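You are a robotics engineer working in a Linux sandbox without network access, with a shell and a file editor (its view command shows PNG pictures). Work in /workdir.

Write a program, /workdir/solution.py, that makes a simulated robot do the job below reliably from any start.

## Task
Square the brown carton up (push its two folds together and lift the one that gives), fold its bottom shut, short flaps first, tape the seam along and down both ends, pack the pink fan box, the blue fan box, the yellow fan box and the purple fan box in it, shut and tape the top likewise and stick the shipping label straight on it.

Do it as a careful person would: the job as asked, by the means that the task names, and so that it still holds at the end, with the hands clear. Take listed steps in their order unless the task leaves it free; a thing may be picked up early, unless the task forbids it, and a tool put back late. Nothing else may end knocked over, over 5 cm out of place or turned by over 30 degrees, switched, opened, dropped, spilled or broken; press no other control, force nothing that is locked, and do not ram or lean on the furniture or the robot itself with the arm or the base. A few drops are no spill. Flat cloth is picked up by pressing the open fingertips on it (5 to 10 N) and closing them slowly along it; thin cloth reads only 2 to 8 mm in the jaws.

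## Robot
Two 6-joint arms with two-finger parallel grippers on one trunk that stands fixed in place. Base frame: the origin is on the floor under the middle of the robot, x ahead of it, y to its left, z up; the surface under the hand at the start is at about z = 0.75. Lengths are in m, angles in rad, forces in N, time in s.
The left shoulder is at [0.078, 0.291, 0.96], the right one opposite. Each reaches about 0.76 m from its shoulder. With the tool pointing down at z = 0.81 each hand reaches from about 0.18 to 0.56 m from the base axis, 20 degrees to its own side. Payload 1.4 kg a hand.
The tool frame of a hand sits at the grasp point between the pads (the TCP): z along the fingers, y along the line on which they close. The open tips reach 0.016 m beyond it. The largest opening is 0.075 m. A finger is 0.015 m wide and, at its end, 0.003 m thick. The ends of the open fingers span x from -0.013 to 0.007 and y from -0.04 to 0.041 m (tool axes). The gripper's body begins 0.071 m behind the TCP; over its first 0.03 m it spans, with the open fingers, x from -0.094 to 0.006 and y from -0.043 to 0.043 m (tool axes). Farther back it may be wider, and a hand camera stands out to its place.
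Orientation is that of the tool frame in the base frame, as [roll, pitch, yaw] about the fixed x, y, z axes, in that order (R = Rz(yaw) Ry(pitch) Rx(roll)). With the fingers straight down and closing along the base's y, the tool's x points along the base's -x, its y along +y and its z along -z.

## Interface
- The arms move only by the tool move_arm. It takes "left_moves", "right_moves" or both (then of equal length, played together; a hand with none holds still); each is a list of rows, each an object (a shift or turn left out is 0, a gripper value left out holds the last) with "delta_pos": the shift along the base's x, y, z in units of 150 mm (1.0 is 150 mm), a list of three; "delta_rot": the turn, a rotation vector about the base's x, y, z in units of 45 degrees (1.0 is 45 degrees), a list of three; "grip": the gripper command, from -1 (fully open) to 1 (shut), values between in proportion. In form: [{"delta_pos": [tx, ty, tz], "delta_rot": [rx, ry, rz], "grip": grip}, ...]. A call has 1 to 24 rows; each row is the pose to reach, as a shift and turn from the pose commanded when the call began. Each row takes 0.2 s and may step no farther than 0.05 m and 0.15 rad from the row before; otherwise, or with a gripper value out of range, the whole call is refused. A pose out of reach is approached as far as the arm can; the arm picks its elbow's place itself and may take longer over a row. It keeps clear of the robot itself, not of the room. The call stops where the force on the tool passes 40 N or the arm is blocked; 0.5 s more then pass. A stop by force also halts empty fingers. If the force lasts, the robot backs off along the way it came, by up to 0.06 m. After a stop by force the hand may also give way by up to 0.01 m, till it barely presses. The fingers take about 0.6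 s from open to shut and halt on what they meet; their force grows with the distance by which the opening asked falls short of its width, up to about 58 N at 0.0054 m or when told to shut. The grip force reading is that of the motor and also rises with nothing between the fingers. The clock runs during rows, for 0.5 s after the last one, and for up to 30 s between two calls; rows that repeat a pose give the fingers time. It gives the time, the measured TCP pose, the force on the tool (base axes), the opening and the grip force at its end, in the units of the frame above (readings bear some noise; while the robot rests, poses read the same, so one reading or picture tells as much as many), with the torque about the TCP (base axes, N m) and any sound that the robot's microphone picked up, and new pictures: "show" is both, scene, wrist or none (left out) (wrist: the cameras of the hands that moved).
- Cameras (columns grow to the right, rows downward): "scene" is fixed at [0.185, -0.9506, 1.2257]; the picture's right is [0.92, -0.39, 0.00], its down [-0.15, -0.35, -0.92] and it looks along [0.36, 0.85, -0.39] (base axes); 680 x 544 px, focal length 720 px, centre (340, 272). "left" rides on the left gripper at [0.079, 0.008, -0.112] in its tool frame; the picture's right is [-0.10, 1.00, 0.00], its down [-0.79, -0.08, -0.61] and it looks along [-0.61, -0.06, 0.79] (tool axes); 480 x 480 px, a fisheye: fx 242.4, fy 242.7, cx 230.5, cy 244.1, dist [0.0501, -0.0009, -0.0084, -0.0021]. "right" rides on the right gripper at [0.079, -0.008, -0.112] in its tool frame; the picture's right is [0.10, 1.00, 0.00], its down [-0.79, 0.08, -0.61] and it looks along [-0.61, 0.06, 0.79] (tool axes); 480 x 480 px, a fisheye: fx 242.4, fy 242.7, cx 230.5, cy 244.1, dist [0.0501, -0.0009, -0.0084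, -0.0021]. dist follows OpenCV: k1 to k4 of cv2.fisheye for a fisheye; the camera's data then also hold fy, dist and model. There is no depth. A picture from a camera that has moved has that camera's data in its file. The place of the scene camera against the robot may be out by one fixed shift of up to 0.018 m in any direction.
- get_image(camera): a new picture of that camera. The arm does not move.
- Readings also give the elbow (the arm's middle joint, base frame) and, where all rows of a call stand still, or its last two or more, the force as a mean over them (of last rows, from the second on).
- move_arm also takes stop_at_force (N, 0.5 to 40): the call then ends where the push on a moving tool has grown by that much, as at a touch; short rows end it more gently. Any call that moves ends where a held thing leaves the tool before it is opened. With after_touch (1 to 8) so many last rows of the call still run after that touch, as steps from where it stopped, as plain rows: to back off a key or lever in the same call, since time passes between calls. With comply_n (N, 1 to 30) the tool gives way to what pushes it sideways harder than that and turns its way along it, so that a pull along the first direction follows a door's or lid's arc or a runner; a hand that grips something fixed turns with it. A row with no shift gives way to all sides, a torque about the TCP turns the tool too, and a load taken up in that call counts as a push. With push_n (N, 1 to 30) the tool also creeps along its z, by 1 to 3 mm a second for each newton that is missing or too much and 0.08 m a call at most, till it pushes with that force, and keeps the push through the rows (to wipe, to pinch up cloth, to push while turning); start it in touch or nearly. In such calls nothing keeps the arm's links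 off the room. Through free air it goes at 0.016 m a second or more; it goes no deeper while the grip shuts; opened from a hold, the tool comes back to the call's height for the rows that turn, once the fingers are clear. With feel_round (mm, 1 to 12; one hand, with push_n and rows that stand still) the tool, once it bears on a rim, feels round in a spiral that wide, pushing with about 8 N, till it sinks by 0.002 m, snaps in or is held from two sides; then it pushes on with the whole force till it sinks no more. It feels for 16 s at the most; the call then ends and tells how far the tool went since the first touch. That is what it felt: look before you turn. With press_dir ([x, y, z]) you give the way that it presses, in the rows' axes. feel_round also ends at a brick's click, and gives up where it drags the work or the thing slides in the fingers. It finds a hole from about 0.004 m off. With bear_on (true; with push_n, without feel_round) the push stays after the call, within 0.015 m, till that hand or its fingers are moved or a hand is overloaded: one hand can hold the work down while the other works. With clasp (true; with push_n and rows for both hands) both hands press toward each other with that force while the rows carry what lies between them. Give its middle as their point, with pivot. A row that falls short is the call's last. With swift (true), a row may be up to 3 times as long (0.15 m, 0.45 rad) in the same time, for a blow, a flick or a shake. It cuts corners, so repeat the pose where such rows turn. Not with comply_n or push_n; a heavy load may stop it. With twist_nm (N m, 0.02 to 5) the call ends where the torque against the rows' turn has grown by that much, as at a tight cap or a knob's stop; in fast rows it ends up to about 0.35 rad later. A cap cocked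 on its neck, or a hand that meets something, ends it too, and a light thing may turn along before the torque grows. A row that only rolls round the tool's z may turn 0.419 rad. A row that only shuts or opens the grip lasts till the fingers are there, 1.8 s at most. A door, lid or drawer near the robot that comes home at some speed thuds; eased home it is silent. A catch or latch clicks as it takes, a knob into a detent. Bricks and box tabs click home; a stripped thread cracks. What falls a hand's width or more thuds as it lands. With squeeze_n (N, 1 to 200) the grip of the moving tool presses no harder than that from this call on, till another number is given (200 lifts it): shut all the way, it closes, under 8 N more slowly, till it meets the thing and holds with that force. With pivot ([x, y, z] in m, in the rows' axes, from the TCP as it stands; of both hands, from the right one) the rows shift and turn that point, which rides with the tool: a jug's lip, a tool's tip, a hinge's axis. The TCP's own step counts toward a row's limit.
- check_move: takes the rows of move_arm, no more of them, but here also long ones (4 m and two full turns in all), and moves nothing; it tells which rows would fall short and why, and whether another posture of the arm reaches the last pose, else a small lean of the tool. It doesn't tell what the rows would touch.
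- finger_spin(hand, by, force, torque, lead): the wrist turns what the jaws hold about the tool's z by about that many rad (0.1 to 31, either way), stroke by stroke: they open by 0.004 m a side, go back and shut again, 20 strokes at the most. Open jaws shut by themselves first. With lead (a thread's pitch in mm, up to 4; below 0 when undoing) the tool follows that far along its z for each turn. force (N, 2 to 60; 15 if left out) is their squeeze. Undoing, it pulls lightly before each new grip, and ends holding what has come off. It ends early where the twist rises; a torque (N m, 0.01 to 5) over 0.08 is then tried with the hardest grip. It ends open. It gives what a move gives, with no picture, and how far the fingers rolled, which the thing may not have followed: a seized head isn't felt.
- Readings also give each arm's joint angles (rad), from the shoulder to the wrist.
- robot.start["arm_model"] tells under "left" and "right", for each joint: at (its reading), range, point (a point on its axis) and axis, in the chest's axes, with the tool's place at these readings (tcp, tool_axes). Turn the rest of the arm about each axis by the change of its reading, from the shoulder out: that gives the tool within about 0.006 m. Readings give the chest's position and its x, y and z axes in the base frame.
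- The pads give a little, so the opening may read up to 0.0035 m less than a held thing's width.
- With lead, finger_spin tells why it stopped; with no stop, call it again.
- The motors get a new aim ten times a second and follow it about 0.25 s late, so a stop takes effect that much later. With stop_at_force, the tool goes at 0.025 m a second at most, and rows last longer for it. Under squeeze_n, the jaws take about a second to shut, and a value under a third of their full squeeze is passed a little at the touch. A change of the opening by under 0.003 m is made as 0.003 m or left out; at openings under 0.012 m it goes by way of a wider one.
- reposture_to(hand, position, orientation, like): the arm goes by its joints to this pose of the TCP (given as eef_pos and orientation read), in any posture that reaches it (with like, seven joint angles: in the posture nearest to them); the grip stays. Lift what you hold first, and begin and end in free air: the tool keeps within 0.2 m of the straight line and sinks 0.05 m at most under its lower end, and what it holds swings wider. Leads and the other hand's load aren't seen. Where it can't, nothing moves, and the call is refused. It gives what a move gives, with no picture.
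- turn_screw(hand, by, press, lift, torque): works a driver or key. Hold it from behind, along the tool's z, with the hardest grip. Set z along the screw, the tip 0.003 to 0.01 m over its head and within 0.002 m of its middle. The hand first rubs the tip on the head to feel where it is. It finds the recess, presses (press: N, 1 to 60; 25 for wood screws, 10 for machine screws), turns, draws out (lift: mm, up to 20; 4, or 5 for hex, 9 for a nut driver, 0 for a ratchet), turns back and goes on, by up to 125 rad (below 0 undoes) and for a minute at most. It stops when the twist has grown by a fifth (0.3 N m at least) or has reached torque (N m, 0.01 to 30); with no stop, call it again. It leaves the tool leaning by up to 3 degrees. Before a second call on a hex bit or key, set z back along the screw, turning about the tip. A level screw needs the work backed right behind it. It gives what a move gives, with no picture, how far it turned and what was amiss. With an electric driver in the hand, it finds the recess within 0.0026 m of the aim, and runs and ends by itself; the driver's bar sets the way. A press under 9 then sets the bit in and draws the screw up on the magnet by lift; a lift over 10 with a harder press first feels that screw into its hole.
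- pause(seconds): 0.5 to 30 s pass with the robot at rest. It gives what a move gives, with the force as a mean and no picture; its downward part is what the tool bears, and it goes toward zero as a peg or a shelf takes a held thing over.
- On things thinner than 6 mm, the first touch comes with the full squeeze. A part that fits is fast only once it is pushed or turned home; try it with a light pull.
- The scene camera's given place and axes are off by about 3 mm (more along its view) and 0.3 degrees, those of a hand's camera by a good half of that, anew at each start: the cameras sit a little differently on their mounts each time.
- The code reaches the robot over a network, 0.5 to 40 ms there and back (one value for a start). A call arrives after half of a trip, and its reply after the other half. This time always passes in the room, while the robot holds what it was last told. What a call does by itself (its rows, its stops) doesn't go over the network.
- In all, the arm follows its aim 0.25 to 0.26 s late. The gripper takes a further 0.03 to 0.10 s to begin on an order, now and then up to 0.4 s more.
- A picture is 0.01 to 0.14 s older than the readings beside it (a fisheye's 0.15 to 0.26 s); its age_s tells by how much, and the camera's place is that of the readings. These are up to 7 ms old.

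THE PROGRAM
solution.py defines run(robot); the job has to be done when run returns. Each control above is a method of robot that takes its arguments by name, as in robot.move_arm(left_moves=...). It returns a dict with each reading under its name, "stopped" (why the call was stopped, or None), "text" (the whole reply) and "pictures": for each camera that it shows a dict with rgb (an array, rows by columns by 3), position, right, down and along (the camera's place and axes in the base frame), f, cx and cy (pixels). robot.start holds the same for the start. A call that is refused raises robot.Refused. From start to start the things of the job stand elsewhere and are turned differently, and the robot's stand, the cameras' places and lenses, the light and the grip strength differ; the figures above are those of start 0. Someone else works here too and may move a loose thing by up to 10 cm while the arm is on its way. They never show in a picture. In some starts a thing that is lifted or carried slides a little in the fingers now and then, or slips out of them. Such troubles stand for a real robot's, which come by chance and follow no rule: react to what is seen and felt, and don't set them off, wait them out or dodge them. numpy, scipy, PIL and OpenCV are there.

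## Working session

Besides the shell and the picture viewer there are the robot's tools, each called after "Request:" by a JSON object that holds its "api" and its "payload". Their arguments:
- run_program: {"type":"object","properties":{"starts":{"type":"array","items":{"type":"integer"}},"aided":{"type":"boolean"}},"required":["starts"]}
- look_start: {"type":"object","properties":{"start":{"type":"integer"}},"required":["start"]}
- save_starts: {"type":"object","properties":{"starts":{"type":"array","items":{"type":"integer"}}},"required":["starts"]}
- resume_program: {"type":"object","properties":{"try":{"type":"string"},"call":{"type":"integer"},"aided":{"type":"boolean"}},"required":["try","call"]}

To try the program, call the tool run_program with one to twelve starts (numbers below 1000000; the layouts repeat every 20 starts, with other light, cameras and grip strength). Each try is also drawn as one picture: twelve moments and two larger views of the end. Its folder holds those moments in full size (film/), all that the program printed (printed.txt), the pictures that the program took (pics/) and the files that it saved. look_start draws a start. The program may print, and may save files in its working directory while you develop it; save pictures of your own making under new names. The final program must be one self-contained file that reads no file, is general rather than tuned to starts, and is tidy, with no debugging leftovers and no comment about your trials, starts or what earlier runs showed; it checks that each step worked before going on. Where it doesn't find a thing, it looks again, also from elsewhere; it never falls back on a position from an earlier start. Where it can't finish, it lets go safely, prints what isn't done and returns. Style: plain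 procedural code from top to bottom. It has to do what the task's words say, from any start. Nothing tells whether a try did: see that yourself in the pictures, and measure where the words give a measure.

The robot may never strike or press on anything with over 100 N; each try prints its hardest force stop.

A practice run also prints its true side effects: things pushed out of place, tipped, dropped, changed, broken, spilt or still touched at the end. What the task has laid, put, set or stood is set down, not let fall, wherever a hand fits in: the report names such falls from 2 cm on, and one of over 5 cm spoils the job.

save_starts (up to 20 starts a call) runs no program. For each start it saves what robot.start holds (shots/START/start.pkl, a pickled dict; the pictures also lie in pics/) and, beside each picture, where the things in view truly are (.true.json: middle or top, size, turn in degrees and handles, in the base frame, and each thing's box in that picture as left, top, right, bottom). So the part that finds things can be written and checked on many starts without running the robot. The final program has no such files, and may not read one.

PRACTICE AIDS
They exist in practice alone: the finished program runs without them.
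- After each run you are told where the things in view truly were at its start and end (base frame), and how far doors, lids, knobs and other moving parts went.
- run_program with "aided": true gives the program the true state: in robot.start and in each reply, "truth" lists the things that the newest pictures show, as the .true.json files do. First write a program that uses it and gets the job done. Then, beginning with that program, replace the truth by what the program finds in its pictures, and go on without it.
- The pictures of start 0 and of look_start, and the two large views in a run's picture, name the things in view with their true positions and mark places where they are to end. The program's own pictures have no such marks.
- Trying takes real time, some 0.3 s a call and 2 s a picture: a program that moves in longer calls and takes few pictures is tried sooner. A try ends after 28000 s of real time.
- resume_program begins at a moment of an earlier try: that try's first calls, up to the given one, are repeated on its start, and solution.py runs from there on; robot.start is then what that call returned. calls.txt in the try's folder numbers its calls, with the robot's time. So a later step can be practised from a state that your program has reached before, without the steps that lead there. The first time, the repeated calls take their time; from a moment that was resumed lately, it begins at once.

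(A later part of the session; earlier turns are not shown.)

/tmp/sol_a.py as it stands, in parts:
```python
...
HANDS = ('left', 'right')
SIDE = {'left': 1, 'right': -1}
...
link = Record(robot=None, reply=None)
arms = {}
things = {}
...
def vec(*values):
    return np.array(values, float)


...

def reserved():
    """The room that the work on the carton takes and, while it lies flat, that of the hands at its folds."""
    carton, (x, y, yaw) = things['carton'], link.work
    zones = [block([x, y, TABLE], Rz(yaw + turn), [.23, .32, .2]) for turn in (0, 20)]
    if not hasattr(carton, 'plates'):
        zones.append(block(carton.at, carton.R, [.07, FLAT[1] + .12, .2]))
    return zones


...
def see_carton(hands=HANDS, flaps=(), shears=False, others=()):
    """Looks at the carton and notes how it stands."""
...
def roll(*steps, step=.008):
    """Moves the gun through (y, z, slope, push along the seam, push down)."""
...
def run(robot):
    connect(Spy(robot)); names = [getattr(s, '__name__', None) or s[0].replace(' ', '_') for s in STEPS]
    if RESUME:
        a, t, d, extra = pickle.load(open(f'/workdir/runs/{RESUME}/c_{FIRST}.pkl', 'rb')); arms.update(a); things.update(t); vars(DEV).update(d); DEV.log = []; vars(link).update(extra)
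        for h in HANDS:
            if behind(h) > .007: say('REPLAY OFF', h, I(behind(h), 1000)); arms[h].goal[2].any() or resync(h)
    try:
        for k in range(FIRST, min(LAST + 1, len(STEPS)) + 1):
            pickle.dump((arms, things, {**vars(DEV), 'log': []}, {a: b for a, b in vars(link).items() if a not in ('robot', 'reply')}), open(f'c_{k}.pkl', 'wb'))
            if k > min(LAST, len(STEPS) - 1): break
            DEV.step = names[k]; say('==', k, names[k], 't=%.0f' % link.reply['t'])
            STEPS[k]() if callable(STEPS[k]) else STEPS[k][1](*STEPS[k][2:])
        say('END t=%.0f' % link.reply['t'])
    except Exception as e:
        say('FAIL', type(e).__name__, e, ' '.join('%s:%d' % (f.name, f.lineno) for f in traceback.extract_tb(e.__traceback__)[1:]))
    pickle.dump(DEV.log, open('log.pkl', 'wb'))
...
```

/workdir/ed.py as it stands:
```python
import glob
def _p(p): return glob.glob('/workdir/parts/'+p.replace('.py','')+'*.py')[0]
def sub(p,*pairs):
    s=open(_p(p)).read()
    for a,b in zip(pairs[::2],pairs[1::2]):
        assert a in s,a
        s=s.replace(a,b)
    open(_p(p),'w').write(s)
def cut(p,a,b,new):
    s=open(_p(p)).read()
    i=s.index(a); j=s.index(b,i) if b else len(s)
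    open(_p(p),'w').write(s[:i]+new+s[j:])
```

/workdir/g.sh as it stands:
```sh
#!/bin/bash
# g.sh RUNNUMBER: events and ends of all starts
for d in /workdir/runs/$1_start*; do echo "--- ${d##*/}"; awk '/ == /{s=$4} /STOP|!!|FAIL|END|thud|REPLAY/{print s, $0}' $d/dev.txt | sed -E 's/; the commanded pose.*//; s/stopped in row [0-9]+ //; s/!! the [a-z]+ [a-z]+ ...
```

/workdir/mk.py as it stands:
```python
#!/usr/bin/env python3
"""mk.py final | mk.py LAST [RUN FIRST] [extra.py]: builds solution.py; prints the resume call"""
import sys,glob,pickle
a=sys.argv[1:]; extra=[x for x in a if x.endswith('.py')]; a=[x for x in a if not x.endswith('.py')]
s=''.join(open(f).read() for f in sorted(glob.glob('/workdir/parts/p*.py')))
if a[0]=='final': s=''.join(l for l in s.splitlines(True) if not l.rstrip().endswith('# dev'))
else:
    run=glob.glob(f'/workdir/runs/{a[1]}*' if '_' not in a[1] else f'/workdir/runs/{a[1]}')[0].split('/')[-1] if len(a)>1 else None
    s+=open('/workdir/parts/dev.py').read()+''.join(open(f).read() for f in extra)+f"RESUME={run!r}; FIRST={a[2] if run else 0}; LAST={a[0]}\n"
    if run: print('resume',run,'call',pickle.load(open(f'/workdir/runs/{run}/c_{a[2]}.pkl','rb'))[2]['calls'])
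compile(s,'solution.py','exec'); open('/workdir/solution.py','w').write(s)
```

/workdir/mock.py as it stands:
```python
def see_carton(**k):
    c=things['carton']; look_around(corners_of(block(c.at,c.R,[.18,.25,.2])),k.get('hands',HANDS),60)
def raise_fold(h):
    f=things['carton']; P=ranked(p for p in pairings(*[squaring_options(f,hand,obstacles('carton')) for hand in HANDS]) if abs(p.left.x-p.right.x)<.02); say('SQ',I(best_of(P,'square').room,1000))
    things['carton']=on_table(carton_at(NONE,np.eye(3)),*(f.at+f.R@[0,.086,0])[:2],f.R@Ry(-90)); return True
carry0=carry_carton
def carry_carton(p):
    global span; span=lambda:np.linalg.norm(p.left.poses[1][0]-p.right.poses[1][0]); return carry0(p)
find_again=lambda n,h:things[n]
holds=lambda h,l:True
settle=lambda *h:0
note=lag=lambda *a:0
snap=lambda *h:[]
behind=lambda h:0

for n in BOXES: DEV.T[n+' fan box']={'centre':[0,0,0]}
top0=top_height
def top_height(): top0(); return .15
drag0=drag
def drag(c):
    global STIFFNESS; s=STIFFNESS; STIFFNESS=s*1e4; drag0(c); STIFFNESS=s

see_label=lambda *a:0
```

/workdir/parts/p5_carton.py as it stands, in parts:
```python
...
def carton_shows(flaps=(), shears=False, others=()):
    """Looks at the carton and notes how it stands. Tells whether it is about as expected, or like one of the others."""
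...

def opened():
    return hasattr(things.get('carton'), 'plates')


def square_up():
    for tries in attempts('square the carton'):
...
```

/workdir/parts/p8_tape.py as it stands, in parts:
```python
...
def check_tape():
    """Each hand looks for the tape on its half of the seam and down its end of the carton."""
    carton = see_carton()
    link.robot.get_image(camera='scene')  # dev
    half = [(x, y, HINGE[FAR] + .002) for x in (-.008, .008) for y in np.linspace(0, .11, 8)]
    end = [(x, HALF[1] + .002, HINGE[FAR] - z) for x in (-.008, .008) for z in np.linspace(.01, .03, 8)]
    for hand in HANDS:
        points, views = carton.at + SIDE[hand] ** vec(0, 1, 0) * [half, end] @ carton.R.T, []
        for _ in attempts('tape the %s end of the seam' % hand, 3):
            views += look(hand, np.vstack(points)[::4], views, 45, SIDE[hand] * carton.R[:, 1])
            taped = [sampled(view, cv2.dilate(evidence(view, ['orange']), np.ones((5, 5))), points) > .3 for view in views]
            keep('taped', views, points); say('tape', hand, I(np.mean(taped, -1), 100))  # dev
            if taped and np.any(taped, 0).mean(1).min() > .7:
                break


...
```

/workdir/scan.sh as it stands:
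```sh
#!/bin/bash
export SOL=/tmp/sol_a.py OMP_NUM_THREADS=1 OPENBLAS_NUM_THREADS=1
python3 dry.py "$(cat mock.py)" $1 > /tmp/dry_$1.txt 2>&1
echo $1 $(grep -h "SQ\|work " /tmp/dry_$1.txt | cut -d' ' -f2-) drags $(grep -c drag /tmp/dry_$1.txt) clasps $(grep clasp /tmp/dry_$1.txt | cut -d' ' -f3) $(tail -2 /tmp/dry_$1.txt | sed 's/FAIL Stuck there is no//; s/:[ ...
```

```bash
cd /workdir && cat > e1.py <<'E'
from ed import *
sub('p8_tape','SIDE[hand] ** vec(0, 1, 0) *','vec(1, SIDE[hand], 1) *')
o='''def opened():
    return hasattr(things.get('carton'), 'plates')


'''
sub('p5_carton',o,''); sub('p4_things','def reserved():',o+'def reserved():')
s=open('mock.py').read()
s=s.replace("def see_carton(**k):","def carton_shows(**k):").replace("k.get('hands',HANDS),60)","60); return True")+"\ndef check_tape(): see_carton()\nr0['heard']=None\nroll0=roll\ndef roll(*a): roll0(*a); link.heard='rip'\n"
open('mock.py','w').write(s)
sub('dev',"        for h in HANDS:\n            if behind","        for h in HANDS:\n            vars(arms[h]).setdefault('taken', None); link.gun_home = link.gun_home or things['gun']\n            if behind")
E
python3 e1.py; sed -i 's/STOP|!!|FAIL/STOP|!!|TROUBLE|FAIL/' g.sh; ./mk.py 14; cp solution.py /tmp/sol_a.py; echo 0 5 7 18 | xargs -P2 -n1 ./scan.sh; grep -h TROUBLE /tmp/dry_{0,5,7,18}.txt | head
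```

```text
5 work 42,-16,40 37,102,175,59,70 SQ 33 drags 0 clasps 28 #124 END t=295
0 work 40,-16,38 -23,67,52,118,38 SQ 8 drags 0 clasps 19 29 #142 END t=328
7 work 40,-16,38 -5,109,135,63,45 SQ 31 drags 0 clasps 29 #132 END t=296
18 work 42,-16,40 30,127,26,102,8 SQ 30 drags 0 clasps 34 #124 END t=293
#100 TROUBLE a flap does not follow the fingers short_bottom:1615 fold_short_flaps:1568 fold:1551
#116 TROUBLE a flap does not follow the fingers short_bottom:1615 fold_short_flaps:1568 fold:1551
#132 TROUBLE a flap does not follow the fingers short_bottom:1615 fold_short_flaps:1568 fold:1551
#80 TROUBLE a flap does not follow the fingers short_bottom:1615 fold_short_flaps:1568 fold:1551
#97 TROUBLE a flap does not follow the fingers short_bottom:1615 fold_short_flaps:1568 fold:1551
#114 TROUBLE a flap does not follow the fingers short_bottom:1615 fold_short_flaps:1568 fold:1551
#90 TROUBLE a flap does not follow the fingers short_bottom:1615 fold_short_flaps:1568 fold:1551
#106 TROUBLE a flap does not follow the fingers short_bottom:1615 fold_short_flaps:1568 fold:1551
#122 TROUBLE a flap does not follow the fingers short_bottom:1615 fold_short_flaps:1568 fold:1551
#80 TROUBLE a flap does not follow the fingers short_bottom:1615 fold_short_flaps:1568 fold:1551
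```

```bash
cd /workdir && cat >> mock.py <<'E'
fold0=fold
def fold(**k): fold0(**{h:[(p,R,f*1e-3) for p,R,f in w] for h,w in k.items()})
E
echo 0 18 | xargs -P2 -n1 ./scan.sh; grep -h TROUBLE /tmp/dry_{0,18}.txt | head -4
```

```text
18 work 42,-16,40 30,127,26,102,8 SQ 30 drags 0 clasps 34 14 8 30 #425 END t=971
0 work 40,-16,38 -23,67,52,118,38 SQ 8 drags 1 clasps 19 29 9 9 13 #455 END t=1057
```

Request:
{"api": "run_program", "payload": {"starts": [105,107,108,110,113,114,115,116,117,118,119,102], "aided": true}}

```text
start 105: the program ran to its end; ended at 1651 s after 851 calls; force stops 0; side effects: none; picture: runs/066_start105/film.png
truly, at the start (base frame, m): brown carton middle [0.377, -0.138, 0.752], turned -82.0 degrees; pink fan box middle [0.515, 0.05, 0.77], turned 14.0 degrees; brown carton inside top [0.333, -0.144, 0.838], turned -82.0 degrees; blue fan box middle [0.485, 0.15, 0.77], turned -15.0 degrees; yellow fan box middle [0.674, 0.089, 0.77], turned -117.0 degrees; purple fan box middle [0.676, -0.098, 0.77], turned 100.0 degrees; shipping label middle [0.782, -0.406, 0.825], turned -110.0 degrees; brown carton left bottom flap middle [0.283, -0.115, 0.759], turned to 0.0 degrees (shut 90.0, open 0.0); brown carton front bottom flap middle [0.284, -0.15, 0.752], turned to 0.0 degrees (shut 90.0, open 0.0); brown carton left wall middle [0.372, -0.103, 0.759], turned to 2.0 degrees (shut 90.0, open 0.0); brown carton back bottom flap middle [0.306, -0.319, 0.762], turned to 0.0 degrees (shut 90.0, open 0.0); brown carton left top flap middle [0.461, -0.091, 0.759], turned to 0.0 degrees (shut 90.0, open 0.0); brown carton back wall middle [0.399, -0.306, 0.762], turned to 178.0 degrees (shut 90.0, open 0.0);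 brown carton front top flap middle [0.47, -0.125, 0.752], turned to 0.0 degrees (shut 90.0, open 0.0); brown carton right bottom flap middle [0.315, -0.353, 0.755], turned to -0.0 degrees (shut 90.0, open 0.0); brown carton right wall middle [0.404, -0.341, 0.755], turned to 2.0 degrees (shut 90.0, open 0.0)
truly, at the end (base frame, m): brown carton middle [0.344, -0.222, 0.802], turned 131.0 degrees; brown carton inside top [0.41, -0.165, 0.758], turned 131.0 degrees; shipping label middle [0.377, -0.193, 0.855], turned -139.0 degrees; brown carton front top flap middle [0.377, -0.194, 0.853], turned to 90.2 degrees (shut 90.0, open 0.0); brown carton left top flap middle [0.458, -0.223, 0.849], turned to 89.9 degrees (shut 90.0, open 0.0); brown carton left wall middle [0.488, -0.255, 0.802], turned to 87.7 degrees (shut 90.0, open 0.0); brown carton front bottom flap middle [0.377, -0.194, 0.752], turned to 90.0 degrees (shut 90.0, open 0.0); red tape gun middle [0.535, -0.598, 0.779], turned 35.0 degrees; brown carton right top flap middle [0.357, -0.102, 0.849], turned to 90.2 degrees (shut 90.0, open 0.0); brown carton back top flap middle [0.439, -0.132, 0.853], turned to 90.0 degrees (shut 90.0, open 0.0); brown carton right wall middle [0.328, -0.071, 0.802], turned to 87.7 degrees (shut 90.0, open 0.0); small pink plug middle [0.375, -0.814, 0.754], turned 0.0 degrees
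truly, parts that move: brown carton left bottom flap turns from 90 (shut) to 0 (open) degrees: 0 at the start, 0 to 143.6 on the way, 89.7 at the end; brown carton front bottom flap turns from 90 (shut) to 0 (open) degrees: 0 at the start, 0 to 90.3 on the way, 90 at the end; brown carton left wall turns from 90 (shut) to 0 (open) degrees: 2 at the start, 2 to 135 on the way, 87.7 at the end; brown carton back bottom flap turns from 90 (shut) to 0 (open) degrees: 0 at the start, 0 to 90.4 on the way, 90 at the end; brown carton left top flap turns from 90 (shut) to 0 (open) degrees: 0 at the start, 0 to 97.5 on the way, 89.9 at the end; brown carton back wall turns from 90 (shut) to 0 (open) degrees: 178 at the start, 45 to 178 on the way, 92.3 at the end; brown carton front top flap turns from 90 (shut) to 0 (open) degrees: 0 at the start, -106.2 to 90.3 on the way, 90.2 at the end; brown carton right bottom flap turns from 90 (shut) to 0 (open) degrees: -0 at the start, -0 to 168.2 on the way, 89.7 at the end
Trouble: failed to tape the right end of the seam

start 107: the program ran to its end; ended at 2216 s after 1126 calls; force stops 0; side effects: none; picture: runs/066_start107/film.png
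truly, at the start (base frame, m): brown carton middle [0.376, -0.057, 0.752], turned -81.0 degrees; pink fan box middle [0.393, 0.149, 0.77], turned 171.0 degrees; brown carton inside top [0.332, -0.064, 0.838], turned -81.0 degrees; blue fan box middle [0.352, 0.269, 0.77], turned 172.0 degrees; yellow fan box middle [0.578, 0.168, 0.77], turned -1.0 degrees; purple fan box middle [0.614, -0.007, 0.77], turned -91.0 degrees; shipping label middle [0.702, -0.299, 0.825], turned -86.0 degrees; brown carton front bottom flap middle [0.283, -0.071, 0.752], turned to 0.0 degrees (shut 90.0, open 0.0); brown carton back bottom flap middle [0.309, -0.239, 0.762], turned to 0.0 degrees (shut 90.0, open 0.0); brown carton left bottom flap middle [0.281, -0.036, 0.759], turned to 0.0 degrees (shut 90.0, open 0.0); brown carton back wall middle [0.402, -0.225, 0.762], turned to 178.0 degrees (shut 90.0, open 0.0); brown carton left wall middle [0.37, -0.022, 0.759], turned to 2.0 degrees (shut 90.0, open 0.0); brown carton right bottom flap middle [0.318, -0.273, 0.755], turned to -0.0 degrees (shut 90.0, open 0.0); brown carton right wall middle [0.407, -0.26, 0.755], turned to 2.0 degrees (shut 90.0, open 0.0); brown carton front top flap middle [0.468, -0.043, 0.752], turned to 0.0 degrees (shut 90.0, open 0.0); brown carton left top flap middle [0.459, -0.009, 0.759], turned to 0.0 degrees (shut 90.0, open 0.0)
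truly, at the end (base frame, m): brown carton middle [0.337, -0.207, 0.802], turned 124.0 degrees; brown carton inside top [0.41, -0.159, 0.758], turned 124.0 degrees; shipping label middle [0.439, -0.129, 0.855], turned -147.0 degrees; brown carton front top flap middle [0.373, -0.183, 0.853], turned to 90.1 degrees (shut 90.0, open 0.0); brown carton left top flap middle [0.45, -0.222, 0.849], turned to 89.9 degrees (shut 90.0, open 0.0); brown carton left wall middle [0.475, -0.257, 0.802], turned to 87.8 degrees (shut 90.0, open 0.0); small pink plug middle [0.325, -0.714, 0.754], turned 0.0 degrees; small black plug middle [0.369, -0.714, 0.754], turned 0.0 degrees; brown carton front bottom flap middle [0.373, -0.183, 0.752], turned to 90.0 degrees (shut 90.0, open 0.0); small white plug middle [0.413, -0.714, 0.754], turned 0.0 degrees; red tape gun middle [0.566, -0.483, 0.779], turned -12.0 degrees; brown carton back top flap middle [0.442, -0.129, 0.853], turned to 90.1 degrees (shut 90.0, open 0.0); brown carton right top flap middle [0.366, -0.089, 0.849], turned to 90.2 degrees (shut 90.0, open 0.0); small purple plug middle [0.457, -0.714, 0.754], turned 0.0 degrees; brown carton right wall middle [0.34, -0.054, 0.802], turned to 87.8 degrees (shut 90.0, open 0.0); brown carton back wall middle [0.478, -0.105, 0.802], turned to 92.2 degrees (shut 90.0, open 0.0)
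truly, parts that move: brown carton front bottom flap turns from 90 (shut) to 0 (open) degrees: 0 at the start, -2.4 to 90.4 on the way, 90 at the end; brown carton back bottom flap turns from 90 (shut) to 0 (open) degrees: 0 at the start, -2.3 to 90.5 on the way, 90 at the end; brown carton left bottom flap turns from 90 (shut) to 0 (open) degrees: 0 at the start, 0 to 148.8 on the way, 89.7 at the end; brown carton back wall turns from 90 (shut) to 0 (open) degrees: 178 at the start, 45 to 178 on the way, 92.2 at the end; brown carton left wall turns from 90 (shut) to 0 (open) degrees: 2 at the start, 2 to 135 on the way, 87.8 at the end; brown carton right bottom flap turns from 90 (shut) to 0 (open) degrees: -0 at the start, -0 to 164.9 on the way, 89.7 at the end; brown carton right wall turns from 90 (shut) to 0 (open) degrees: 2 at the start, 2 to 135 on the way, 87.8 at the end; brown carton front top flap turns from 90 (shut) to 0 (open) degrees: 0 at the start, -106.6 to 90.3 on the way, 90.1 at the end
Trouble: failed to tape the left end of the seam
Trouble: failed to tape the left end of the seam
Trouble: the gun is off its way
Trouble: a flap is jammed

start 108: the program ran to its end; ended at 1830 s after 919 calls; force stops 0; side effects: none; picture: runs/066_start108/film.png
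truly, at the start (base frame, m): brown carton middle [0.349, -0.012, 0.752], turned -78.0 degrees; pink fan box middle [0.429, 0.198, 0.77], turned -18.0 degrees; brown carton inside top [0.305, -0.021, 0.838], turned -78.0 degrees; blue fan box middle [0.363, 0.296, 0.77], turned -176.0 degrees; yellow fan box middle [0.627, 0.143, 0.77], turned -168.0 degrees; purple fan box middle [0.585, 0.262, 0.77], turned 5.0 degrees; shipping label middle [0.737, -0.292, 0.825], turned -122.0 degrees; brown carton left bottom flap middle [0.254, 0.003, 0.759], turned to 0.0 degrees (shut 90.0, open 0.0); brown carton front bottom flap middle [0.257, -0.032, 0.752], turned to 0.0 degrees (shut 90.0, open 0.0); brown carton left wall middle [0.342, 0.022, 0.759], turned to 2.0 degrees (shut 90.0, open 0.0); brown carton back bottom flap middle [0.293, -0.198, 0.762], turned to 0.0 degrees (shut 90.0, open 0.0); brown carton back wall middle [0.385, -0.178, 0.762], turned to 178.0 degrees (shut 90.0, open 0.0); brown carton left top flap middle [0.429, 0.042, 0.759], turned to 0.0 degrees (shut 90.0, open 0.0); brown carton right bottom flap middle [0.305, -0.231, 0.755], turned to -0.0 degrees (shut 90.0, open 0.0); brown carton front top flap middle [0.441, 0.008, 0.752], turned to 0.0 degrees (shut 90.0, open 0.0); brown carton right wall middle [0.393, -0.212, 0.755], turned to 2.0 degrees (shut 90.0, open 0.0)
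truly, at the end (base frame, m): brown carton middle [0.333, -0.228, 0.802], turned 129.0 degrees; pink fan box middle [0.448, -0.239, 0.777], turned 41.0 degrees; blue fan box middle [0.413, -0.202, 0.777], turned -139.0 degrees; yellow fan box middle [0.379, -0.163, 0.776], turned 41.0 degrees; purple fan box middle [0.416, -0.208, 0.817], turned -141.0 degrees; shipping label middle [0.737, -0.292, 0.825], turned -122.0 degrees; brown carton front top flap middle [0.306, -0.25, 0.879], turned to -53.3 degrees (shut 90.0, open 0.0); brown carton left top flap middle [0.447, -0.233, 0.852], turned to 85.6 degrees (shut 90.0, open 0.0); brown carton back top flap middle [0.438, -0.135, 0.88], turned to 51.0 degrees (shut 90.0, open 0.0); brown carton right top flap middle [0.35, -0.109, 0.849], turned to 90.6 degrees (shut 90.0, open 0.0); brown carton left wall middle [0.475, -0.266, 0.802], turned to 87.7 degrees (shut 90.0, open 0.0); brown carton back wall middle [0.464, -0.114, 0.802], turned to 92.3 degrees (shut 90.0, open 0.0); brown carton right wall middle [0.322, -0.076, 0.802], turned to 87.7 degrees (shut 90.0, open 0.0); red tape gun middle [0.317, -0.42, 0.779], turned 31.0 degrees; brown carton right bottom flap middle [0.35, -0.109, 0.755], turned to 89.7 degrees (shut 90.0, open 0.0); label feeder middle [0.759, -0.306, 0.787], turned -122.0 degrees
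truly, parts that move: brown carton left bottom flap turns from 90 (shut) to 0 (open) degrees: 0 at the start, 0 to 149.1 on the way, 89.7 at the end; brown carton front bottom flap turns from 90 (shut) to 0 (open) degrees: 0 at the start, -2.9 to 90.3 on the way, 90 at the end; brown carton left wall turns from 90 (shut) to 0 (open) degrees: 2 at the start, 2 to 135 on the way, 87.7 at the end; brown carton back bottom flap turns from 90 (shut) to 0 (open) degrees: 0 at the start, -2.9 to 90.4 on the way, 90 at the end; brown carton back wall turns from 90 (shut) to 0 (open) degrees: 178 at the start, 45 to 178 on the way, 92.3 at the end; brown carton left top flap turns from 90 (shut) to 0 (open) degrees: 0 at the start, 0 to 97.5 on the way, 85.6 at the end; brown carton right bottom flap turns from 90 (shut) to 0 (open) degrees: -0 at the start, -0 to 166.2 on the way, 89.7 at the end; brown carton front top flap turns from 90 (shut) to 0 (open) degrees: 0 at the start, -107.1 to 3.7 on the way, -53.3 at the end
Trouble: failed to tape the left end of the seam
Trouble: failed to tape the left end of the seam
Trouble: a flap is jammed
Trouble: failed to move the left arm
Trouble: failed to move the left arm

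start 110: the program ran to its end; ended at 875 s after 435 calls; force stops 0; side effects: none; picture: runs/066_start110/film.png
truly, at the start (base frame, m): brown carton middle [0.421, -0.031, 0.752], turned -96.0 degrees; pink fan box middle [0.337, 0.195, 0.77], turned 4.0 degrees; brown carton inside top [0.376, -0.026, 0.838], turned -96.0 degrees; blue fan box middle [0.51, 0.237, 0.77], turned 23.0 degrees; yellow fan box middle [0.634, 0.054, 0.77], turned -28.0 degrees; purple fan box middle [0.65, 0.192, 0.77], turned 79.0 degrees; shipping label middle [0.716, -0.307, 0.825], turned -120.0 degrees; brown carton front bottom flap middle [0.327, -0.022, 0.752], turned to 0.0 degrees (shut 90.0, open 0.0); brown carton left bottom flap middle [0.335, 0.013, 0.759], turned to 0.0 degrees (shut 90.0, open 0.0); brown carton back bottom flap middle [0.311, -0.191, 0.762], turned to 0.0 degrees (shut 90.0, open 0.0); brown carton left wall middle [0.424, 0.004, 0.759], turned to 2.0 degrees (shut 90.0, open 0.0); brown carton right bottom flap middle [0.311, -0.226, 0.755], turned to -0.0 degrees (shut 90.0, open 0.0); brown carton back wall middle [0.404, -0.2, 0.762], turned to 178.0 degrees (shut 90.0, open 0.0); brown carton right wall middle [0.4, -0.235, 0.755], turned to 2.0 degrees (shut 90.0, open 0.0); brown carton left top flap middle [0.514, -0.005, 0.759], turned to 0.0 degrees (shut 90.0, open 0.0); brown carton front top flap middle [0.514, -0.04, 0.752], turned to 0.0 degrees (shut 90.0, open 0.0)
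truly, at the end (base frame, m): brown carton middle [0.346, -0.124, 0.886], turned -78.0 degrees; pink fan box middle [0.337, 0.195, 0.77], turned 4.0 degrees; blue fan box middle [0.51, 0.237, 0.77], turned 23.0 degrees; yellow fan box middle [0.637, 0.055, 0.77], turned -30.0 degrees; purple fan box middle [0.65, 0.192, 0.77], turned 79.0 degrees; shipping label middle [0.716, -0.307, 0.825], turned -120.0 degrees; brown carton front bottom flap middle [0.38, -0.116, 0.963], turned to 53.3 degrees (shut 90.0, open 0.0); brown carton right bottom flap middle [0.449, -0.184, 0.926], turned to 100.2 degrees (shut 90.0, open 0.0); brown carton left bottom flap middle [0.414, -0.03, 0.934], turned to 89.1 degrees (shut 90.0, open 0.0); brown carton back bottom flap middle [0.483, -0.097, 0.963], turned to 52.4 degrees (shut 90.0, open 0.0); brown carton left wall middle [0.405, 0.012, 0.886], turned to 88.8 degrees (shut 90.0, open 0.0); brown carton right wall middle [0.457, -0.226, 0.886], turned to 88.8 degrees (shut 90.0, open 0.0); brown carton back wall middle [0.516, -0.09, 0.886], turned to 91.2 degrees (shut 90.0, open 0.0); brown carton left top flap middle [0.405, 0.012, 0.797], turned to -0.0 degrees (shut 90.0, open 0.0); brown carton right top flap middle [0.457, -0.226, 0.797], turned to 0.1 degrees (shut 90.0, open 0.0); brown carton front top flap middle [0.346, -0.124, 0.793], turned to 0.6 degrees (shut 90.0, open 0.0)
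truly, parts that move: brown carton front bottom flap turns from 90 (shut) to 0 (open) degrees: 0 at the start, -3.5 to 90.3 on the way, 53.3 at the end; brown carton left bottom flap turns from 90 (shut) to 0 (open) degrees: 0 at the start, 0 to 148.1 on the way, 89.1 at the end; brown carton back bottom flap turns from 90 (shut) to 0 (open) degrees: 0 at the start, -3.3 to 90.5 on the way, 52.4 at the end; brown carton left wall turns from 90 (shut) to 0 (open) degrees: 2 at the start, 2 to 135 on the way, 88.8 at the end; brown carton right bottom flap turns from 90 (shut) to 0 (open) degrees: -0 at the start, -0 to 166.1 on the way, 100.2 at the end; brown carton back wall turns from 90 (shut) to 0 (open) degrees: 178 at the start, 45 to 178 on the way, 91.2 at the end; brown carton right wall turns from 90 (shut) to 0 (open) degrees: 2 at the start, 2 to 135 on the way, 88.8 at the end; brown carton left top flap turns from 90 (shut) to 0 (open) degrees: 0 at the start, 0 to 0 on the way, -0 at the end
Trouble: failed to make the tape stick
Trouble: the gun is off its way
Trouble: there is no room to move the gun

start 113: the program ran to its end; ended at 1387 s after 713 calls; force stops 0; side effects: none; picture: runs/066_start113/film.png
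truly, at the start (base frame, m): brown carton middle [0.343, -0.151, 0.752], turned -102.0 degrees; pink fan box middle [0.369, 0.044, 0.77], turned -9.0 degrees; brown carton inside top [0.299, -0.142, 0.838], turned -102.0 degrees; blue fan box middle [0.404, 0.143, 0.77], turned -7.0 degrees; yellow fan box middle [0.589, -0.082, 0.77], turned -64.0 degrees; purple fan box middle [0.556, 0.098, 0.77], turned 167.0 degrees; shipping label middle [0.64, -0.422, 0.825], turned -95.0 degrees; brown carton back wall middle [0.308, -0.317, 0.762], turned to 178.0 degrees (shut 90.0, open 0.0); brown carton left wall middle [0.35, -0.117, 0.759], turned to 2.0 degrees (shut 90.0, open 0.0); brown carton back bottom flap middle [0.216, -0.298, 0.762], turned to 0.0 degrees (shut 90.0, open 0.0); brown carton back top flap middle [0.4, -0.336, 0.762], turned to 0.0 degrees (shut 90.0, open 0.0); brown carton front bottom flap middle [0.251, -0.132, 0.752], turned to 0.0 degrees (shut 90.0, open 0.0); brown carton right wall middle [0.301, -0.352, 0.755], turned to 2.0 degrees (shut 90.0, open 0.0); brown carton front top flap middle [0.434, -0.17, 0.752], turned to 0.0 degrees (shut 90.0, open 0.0); brown carton left bottom flap middle [0.262, -0.098, 0.759], turned to 0.0 degrees (shut 90.0, open 0.0); brown carton left top flap middle [0.438, -0.135, 0.759], turned to 0.0 degrees (shut 90.0, open 0.0)
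truly, at the end (base frame, m): brown carton middle [0.349, -0.217, 0.802], turned 127.0 degrees; pink fan box middle [0.457, -0.219, 0.777], turned 40.0 degrees; brown carton inside top [0.418, -0.165, 0.758], turned 127.0 degrees; blue fan box middle [0.425, -0.169, 0.773], turned 40.0 degrees; yellow fan box middle [0.384, -0.131, 0.777], turned -143.0 degrees; purple fan box middle [0.43, -0.183, 0.816], turned 38.0 degrees; shipping label middle [0.64, -0.422, 0.825], turned -95.0 degrees; brown carton back top flap middle [0.484, -0.106, 0.896], turned to -1.2 degrees (shut 90.0, open 0.0); brown carton right top flap middle [0.369, -0.098, 0.859], turned to 76.3 degrees (shut 90.0, open 0.0); brown carton front top flap middle [0.322, -0.238, 0.879], turned to -53.0 degrees (shut 90.0, open 0.0); brown carton left top flap middle [0.467, -0.23, 0.872], turned to 58.2 degrees (shut 90.0, open 0.0); brown carton back wall middle [0.483, -0.107, 0.802], turned to 92.3 degrees (shut 90.0, open 0.0); brown carton right wall middle [0.342, -0.065, 0.802], turned to 87.7 degrees (shut 90.0, open 0.0); brown carton right bottom flap middle [0.369, -0.099, 0.755], turned to 89.7 degrees (shut 90.0, open 0.0); brown carton back bottom flap middle [0.449, -0.133, 0.752], turned to 90.0 degrees (shut 90.0, open 0.0); brown carton front bottom flap middle [0.383, -0.191, 0.752], turned to 90.0 degrees (shut 90.0, open 0.0)
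truly, parts that move: brown carton back wall turns from 90 (shut) to 0 (open) degrees: 178 at the start, 45 to 178 on the way, 92.3 at the end; brown carton left wall turns from 90 (shut) to 0 (open) degrees: 2 at the start, 2 to 135 on the way, 87.7 at the end; brown carton back bottom flap turns from 90 (shut) to 0 (open) degrees: 0 at the start, -2.4 to 90.5 on the way, 90 at the end; brown carton back top flap turns from 90 (shut) to 0 (open) degrees: 0 at the start, -1.2 to 1 on the way, -1.2 at the end; brown carton front bottom flap turns from 90 (shut) to 0 (open) degrees: 0 at the start, -2.3 to 90.4 on the way, 90 at the end; brown carton right wall turns from 90 (shut) to 0 (open) degrees: 2 at the start, 2 to 135 on the way, 87.7 at the end; brown carton front top flap turns from 90 (shut) to 0 (open) degrees: 0 at the start, -105.3 to 1 on the way, -53 at the end; brown carton left bottom flap turns from 90 (shut) to 0 (open) degrees: 0 at the start, 0 to 148 on the way, 89.7 at the end
Trouble: a flap is jammed
Trouble: a flap is jammed
Trouble: a flap is jammed

start 114: the program ran to its end; ended at 1649 s after 890 calls; force stops 1, the hardest at 40 N; side effects: none; picture: runs/066_start114/film.png
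truly, at the start (base frame, m): brown carton middle [0.472, -0.019, 0.752], turned -83.0 degrees; pink fan box middle [0.435, 0.195, 0.77], turned 2.0 degrees; brown carton inside top [0.428, -0.024, 0.838], turned -83.0 degrees; blue fan box middle [0.435, 0.285, 0.77], turned -3.0 degrees; yellow fan box middle [0.69, 0.085, 0.77], turned -109.0 degrees; purple fan box middle [0.594, 0.232, 0.77], turned 20.0 degrees; shipping label middle [0.73, -0.28, 0.825], turned -90.0 degrees; brown carton back bottom flap middle [0.399, -0.199, 0.762], turned to 0.0 degrees (shut 90.0, open 0.0); brown carton front bottom flap middle [0.379, -0.03, 0.752], turned to 0.0 degrees (shut 90.0, open 0.0); brown carton left bottom flap middle [0.378, 0.005, 0.759], turned to 0.0 degrees (shut 90.0, open 0.0); brown carton right bottom flap middle [0.407, -0.233, 0.755], turned to -0.0 degrees (shut 90.0, open 0.0); brown carton back wall middle [0.492, -0.188, 0.762], turned to 178.0 degrees (shut 90.0, open 0.0); brown carton left wall middle [0.468, 0.016, 0.759], turned to 2.0 degrees (shut 90.0, open 0.0); brown carton right wall middle [0.496, -0.223, 0.755], turned to 2.0 degrees (shut 90.0, open 0.0); brown carton back top flap middle [0.585, -0.176, 0.762], turned to 0.0 degrees (shut 90.0, open 0.0); brown carton front top flap middle [0.565, -0.008, 0.752], turned to 0.0 degrees (shut 90.0, open 0.0)
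truly, at the end (base frame, m): brown carton middle [0.361, -0.22, 0.802], turned 130.0 degrees; pink fan box middle [0.469, -0.219, 0.777], turned 43.0 degrees; blue fan box middle [0.432, -0.172, 0.773], turned 42.0 degrees; yellow fan box middle [0.395, -0.134, 0.777], turned 41.0 degrees; purple fan box middle [0.447, -0.188, 0.816], turned -139.0 degrees; shipping label middle [0.73, -0.28, 0.825], turned -90.0 degrees; brown carton left top flap middle [0.48, -0.229, 0.872], turned to 58.2 degrees (shut 90.0, open 0.0); brown carton front top flap middle [0.334, -0.242, 0.878], turned to -55.0 degrees (shut 90.0, open 0.0); brown carton back top flap middle [0.492, -0.105, 0.896], turned to -0.4 degrees (shut 90.0, open 0.0); brown carton right top flap middle [0.376, -0.1, 0.859], turned to 76.3 degrees (shut 90.0, open 0.0); brown carton left wall middle [0.504, -0.256, 0.802], turned to 88.0 degrees (shut 90.0, open 0.0); brown carton back wall middle [0.491, -0.105, 0.802], turned to 92.0 degrees (shut 90.0, open 0.0); brown carton front bottom flap middle [0.395, -0.192, 0.752], turned to 90.0 degrees (shut 90.0, open 0.0); brown carton left bottom flap middle [0.475, -0.224, 0.755], turned to 89.7 degrees (shut 90.0, open 0.0); brown carton right wall middle [0.349, -0.068, 0.802], turned to 88.0 degrees (shut 90.0, open 0.0); brown carton right bottom flap middle [0.377, -0.101, 0.755], turned to 89.7 degrees (shut 90.0, open 0.0)
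truly, parts that move: brown carton back bottom flap turns from 90 (shut) to 0 (open) degrees: 0 at the start, 0 to 90.6 on the way, 90 at the end; brown carton front bottom flap turns from 90 (shut) to 0 (open) degrees: 0 at the start, 0 to 90.4 on the way, 90 at the end; brown carton left bottom flap turns from 90 (shut) to 0 (open) degrees: 0 at the start, 0 to 143.7 on the way, 89.7 at the end; brown carton right bottom flap turns from 90 (shut) to 0 (open) degrees: -0 at the start, -0 to 167.6 on the way, 89.7 at the end; brown carton back wall turns from 90 (shut) to 0 (open) degrees: 178 at the start, 45.8 to 178 on the way, 92 at the end; brown carton left wall turns from 90 (shut) to 0 (open) degrees: 2 at the start, 2 to 134.2 on the way, 88 at the end; brown carton right wall turns from 90 (shut) to 0 (open) degrees: 2 at the start, 2 to 134.2 on the way, 88 at the end; brown carton back top flap turns from 90 (shut) to 0 (open) degrees: 0 at the start, -1.4 to 3.3 on the way, -0.4 at the end
Trouble: failed to tape the left end of the seam
Trouble: a flap is jammed
Trouble: a flap is jammed
Trouble: a flap is jammed

start 115: the program ran to its end; ended at 1818 s after 952 calls; force stops 0; side effects: none; picture: runs/066_start115/film.png
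truly, at the start (base frame, m): brown carton middle [0.475, 0.055, 0.752], turned -90.0 degrees; pink fan box middle [0.405, 0.237, 0.77], turned -152.0 degrees; brown carton inside top [0.43, 0.055, 0.838], turned -90.0 degrees; blue fan box middle [0.446, 0.362, 0.77], turned 12.0 degrees; yellow fan box middle [0.711, 0.179, 0.77], turned 86.0 degrees; purple fan box middle [0.664, 0.316, 0.77], turned -2.0 degrees; shipping label middle [0.73, -0.23, 0.825], turned -90.0 degrees; brown carton back bottom flap middle [0.381, -0.115, 0.762], turned to 0.0 degrees (shut 90.0, open 0.0); brown carton right bottom flap middle [0.385, -0.15, 0.755], turned to -0.0 degrees (shut 90.0, open 0.0); brown carton front bottom flap middle [0.381, 0.055, 0.752], turned to 0.0 degrees (shut 90.0, open 0.0); brown carton left bottom flap middle [0.385, 0.09, 0.759], turned to 0.0 degrees (shut 90.0, open 0.0); brown carton back wall middle [0.475, -0.115, 0.762], turned to 178.0 degrees (shut 90.0, open 0.0); brown carton right wall middle [0.475, -0.15, 0.755], turned to 2.0 degrees (shut 90.0, open 0.0); brown carton left wall middle [0.475, 0.09, 0.759], turned to 2.0 degrees (shut 90.0, open 0.0); brown carton back top flap middle [0.569, -0.115, 0.762], turned to 0.0 degrees (shut 90.0, open 0.0); brown carton right top flap middle [0.565, -0.15, 0.755], turned to -0.0 degrees (shut 90.0, open 0.0)
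truly, at the end (base frame, m): brown carton middle [0.365, -0.215, 0.802], turned 131.0 degrees; shipping label middle [0.73, -0.23, 0.825], turned -90.0 degrees; brown carton front top flap middle [0.397, -0.187, 0.853], turned to 90.2 degrees (shut 90.0, open 0.0); brown carton left top flap middle [0.478, -0.216, 0.849], turned to 90.0 degrees (shut 90.0, open 0.0); brown carton back top flap middle [0.459, -0.124, 0.853], turned to 90.2 degrees (shut 90.0, open 0.0); brown carton right top flap middle [0.377, -0.095, 0.849], turned to 90.5 degrees (shut 90.0, open 0.0); brown carton left wall middle [0.508, -0.247, 0.802], turned to 87.7 degrees (shut 90.0, open 0.0); brown carton right wall middle [0.348, -0.064, 0.802], turned to 87.7 degrees (shut 90.0, open 0.0); brown carton back wall middle [0.491, -0.096, 0.802], turned to 92.3 degrees (shut 90.0, open 0.0); red tape gun middle [0.522, -0.407, 0.779], turned 40.0 degrees; small pink plug middle [0.375, -0.614, 0.754], turned 0.0 degrees; small black plug middle [0.419, -0.614, 0.754], turned 0.0 degrees; label feeder middle [0.756, -0.23, 0.787], turned -90.0 degrees; small white plug middle [0.463, -0.614, 0.754], turned 0.0 degrees; small purple plug middle [0.507, -0.614, 0.754], turned 0.0 degrees
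truly, parts that move: brown carton back bottom flap turns from 90 (shut) to 0 (open) degrees: 0 at the start, -0.1 to 90.6 on the way, 90 at the end; brown carton right bottom flap turns from 90 (shut) to 0 (open) degrees: -0 at the start, -0 to 168.4 on the way, 89.7 at the end; brown carton front bottom flap turns from 90 (shut) to 0 (open) degrees: 0 at the start, 0 to 90.4 on the way, 90 at the end; brown carton left bottom flap turns from 90 (shut) to 0 (open) degrees: 0 at the start, 0 to 144.5 on the way, 89.7 at the end; brown carton back wall turns from 90 (shut) to 0 (open) degrees: 178 at the start, 45.8 to 178 on the way, 92.3 at the end; brown carton right wall turns from 90 (shut) to 0 (open) degrees: 2 at the start, 2 to 134.2 on the way, 87.7 at the end; brown carton left wall turns from 90 (shut) to 0 (open) degrees: 2 at the start, 2 to 134.2 on the way, 87.7 at the end; brown carton back top flap turns from 90 (shut) to 0 (open) degrees: 0 at the start, -0.9 to 90.3 on the way, 90.2 at the end
Trouble: failed to tape the right end of the seam
Trouble: failed to tape the right end of the seam
Trouble: failed to tape the right end of the seam

start 116: the program ran to its end; ended at 1448 s after 651 calls; force stops 0; side effects: none; picture: runs/066_start116/film.png
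truly, at the start (base frame, m): brown carton middle [0.392, -0.031, 0.752], turned -96.0 degrees; pink fan box middle [0.234, 0.123, 0.77], turned 5.0 degrees; brown carton inside top [0.348, -0.026, 0.838], turned -96.0 degrees; blue fan box middle [0.281, 0.211, 0.77], turned 10.0 degrees; yellow fan box middle [0.47, 0.161, 0.77], turned -6.0 degrees; purple fan box middle [0.513, 0.243, 0.77], turned -8.0 degrees; shipping label middle [0.605, -0.375, 0.825], turned -66.0 degrees; brown carton back bottom flap middle [0.281, -0.19, 0.762], turned to 0.0 degrees (shut 90.0, open 0.0); brown carton front bottom flap middle [0.299, -0.021, 0.752], turned to 0.0 degrees (shut 90.0, open 0.0); brown carton back wall middle [0.375, -0.2, 0.762], turned to 178.0 degrees (shut 90.0, open 0.0); brown carton left bottom flap middle [0.306, 0.013, 0.759], turned to 0.0 degrees (shut 90.0, open 0.0); brown carton left wall middle [0.396, 0.004, 0.759], turned to 2.0 degrees (shut 90.0, open 0.0); brown carton back top flap middle [0.468, -0.209, 0.762], turned to 0.0 degrees (shut 90.0, open 0.0); brown carton front top flap middle [0.485, -0.04, 0.752], turned to 0.0 degrees (shut 90.0, open 0.0); brown carton left top flap middle [0.485, -0.005, 0.759], turned to 0.0 degrees (shut 90.0, open 0.0); carton leaflet middle [0.671, -0.037, 0.883], turned -95.0 degrees
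truly, at the end (base frame, m): brown carton middle [0.323, -0.225, 0.802], turned 137.0 degrees; pink fan box middle [0.23, 0.143, 0.77], turned 19.0 degrees; brown carton inside top [0.383, -0.161, 0.758], turned 137.0 degrees; blue fan box middle [0.281, 0.212, 0.77], turned 10.0 degrees; yellow fan box middle [0.47, 0.161, 0.77], turned -6.0 degrees; purple fan box middle [0.513, 0.243, 0.77], turned -8.0 degrees; shipping label middle [0.605, -0.375, 0.825], turned -66.0 degrees; brown carton left top flap middle [0.469, -0.242, 0.893], turned to 0.2 degrees (shut 90.0, open 0.0); brown carton front top flap middle [0.323, -0.225, 0.896], turned to 0.6 degrees (shut 90.0, open 0.0); brown carton right top flap middle [0.29, -0.077, 0.893], turned to 0.5 degrees (shut 90.0, open 0.0); brown carton back top flap middle [0.436, -0.094, 0.898], turned to 0.1 degrees (shut 90.0, open 0.0); brown carton right wall middle [0.291, -0.076, 0.803], turned to 87.7 degrees (shut 90.0, open 0.0); brown carton left wall middle [0.469, -0.242, 0.803], turned to 87.7 degrees (shut 90.0, open 0.0); brown carton back wall middle [0.437, -0.093, 0.804], turned to 92.3 degrees (shut 90.0, open 0.0); brown carton left bottom flap middle [0.437, -0.213, 0.756], turned to 89.7 degrees (shut 90.0, open 0.0); brown carton right bottom flap middle [0.323, -0.104, 0.76], turned to 94.3 degrees (shut 90.0, open 0.0)
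truly, parts that move: brown carton back bottom flap turns from 90 (shut) to 0 (open) degrees: 0 at the start, -1 to 90.5 on the way, 89.5 at the end; brown carton front bottom flap turns from 90 (shut) to 0 (open) degrees: 0 at the start, 0 to 90.3 on the way, 89.9 at the end; brown carton back wall turns from 90 (shut) to 0 (open) degrees: 178 at the start, 45 to 178 on the way, 92.3 at the end; brown carton left bottom flap turns from 90 (shut) to 0 (open) degrees: 0 at the start, 0 to 149.6 on the way, 89.7 at the end; brown carton left wall turns from 90 (shut) to 0 (open) degrees: 2 at the start, 2 to 135 on the way, 87.7 at the end; brown carton back top flap turns from 90 (shut) to 0 (open) degrees: 0 at the start, -0.1 to 1.4 on the way, 0.1 at the end; brown carton front top flap turns from 90 (shut) to 0 (open) degrees: 0 at the start, -0.8 to 0.9 on the way, 0.6 at the end; brown carton left top flap turns from 90 (shut) to 0 (open) degrees: 0 at the start, 0 to 0.2 on the way, 0.2 at the end
Trouble: failed to bring the carton into place
Trouble: failed to bring the carton into place
Trouble: failed to bring the carton into place

start 117: the program ran to its end; ended at 1898 s after 969 calls; force stops 0; side effects: none; picture: runs/066_start117/film.png
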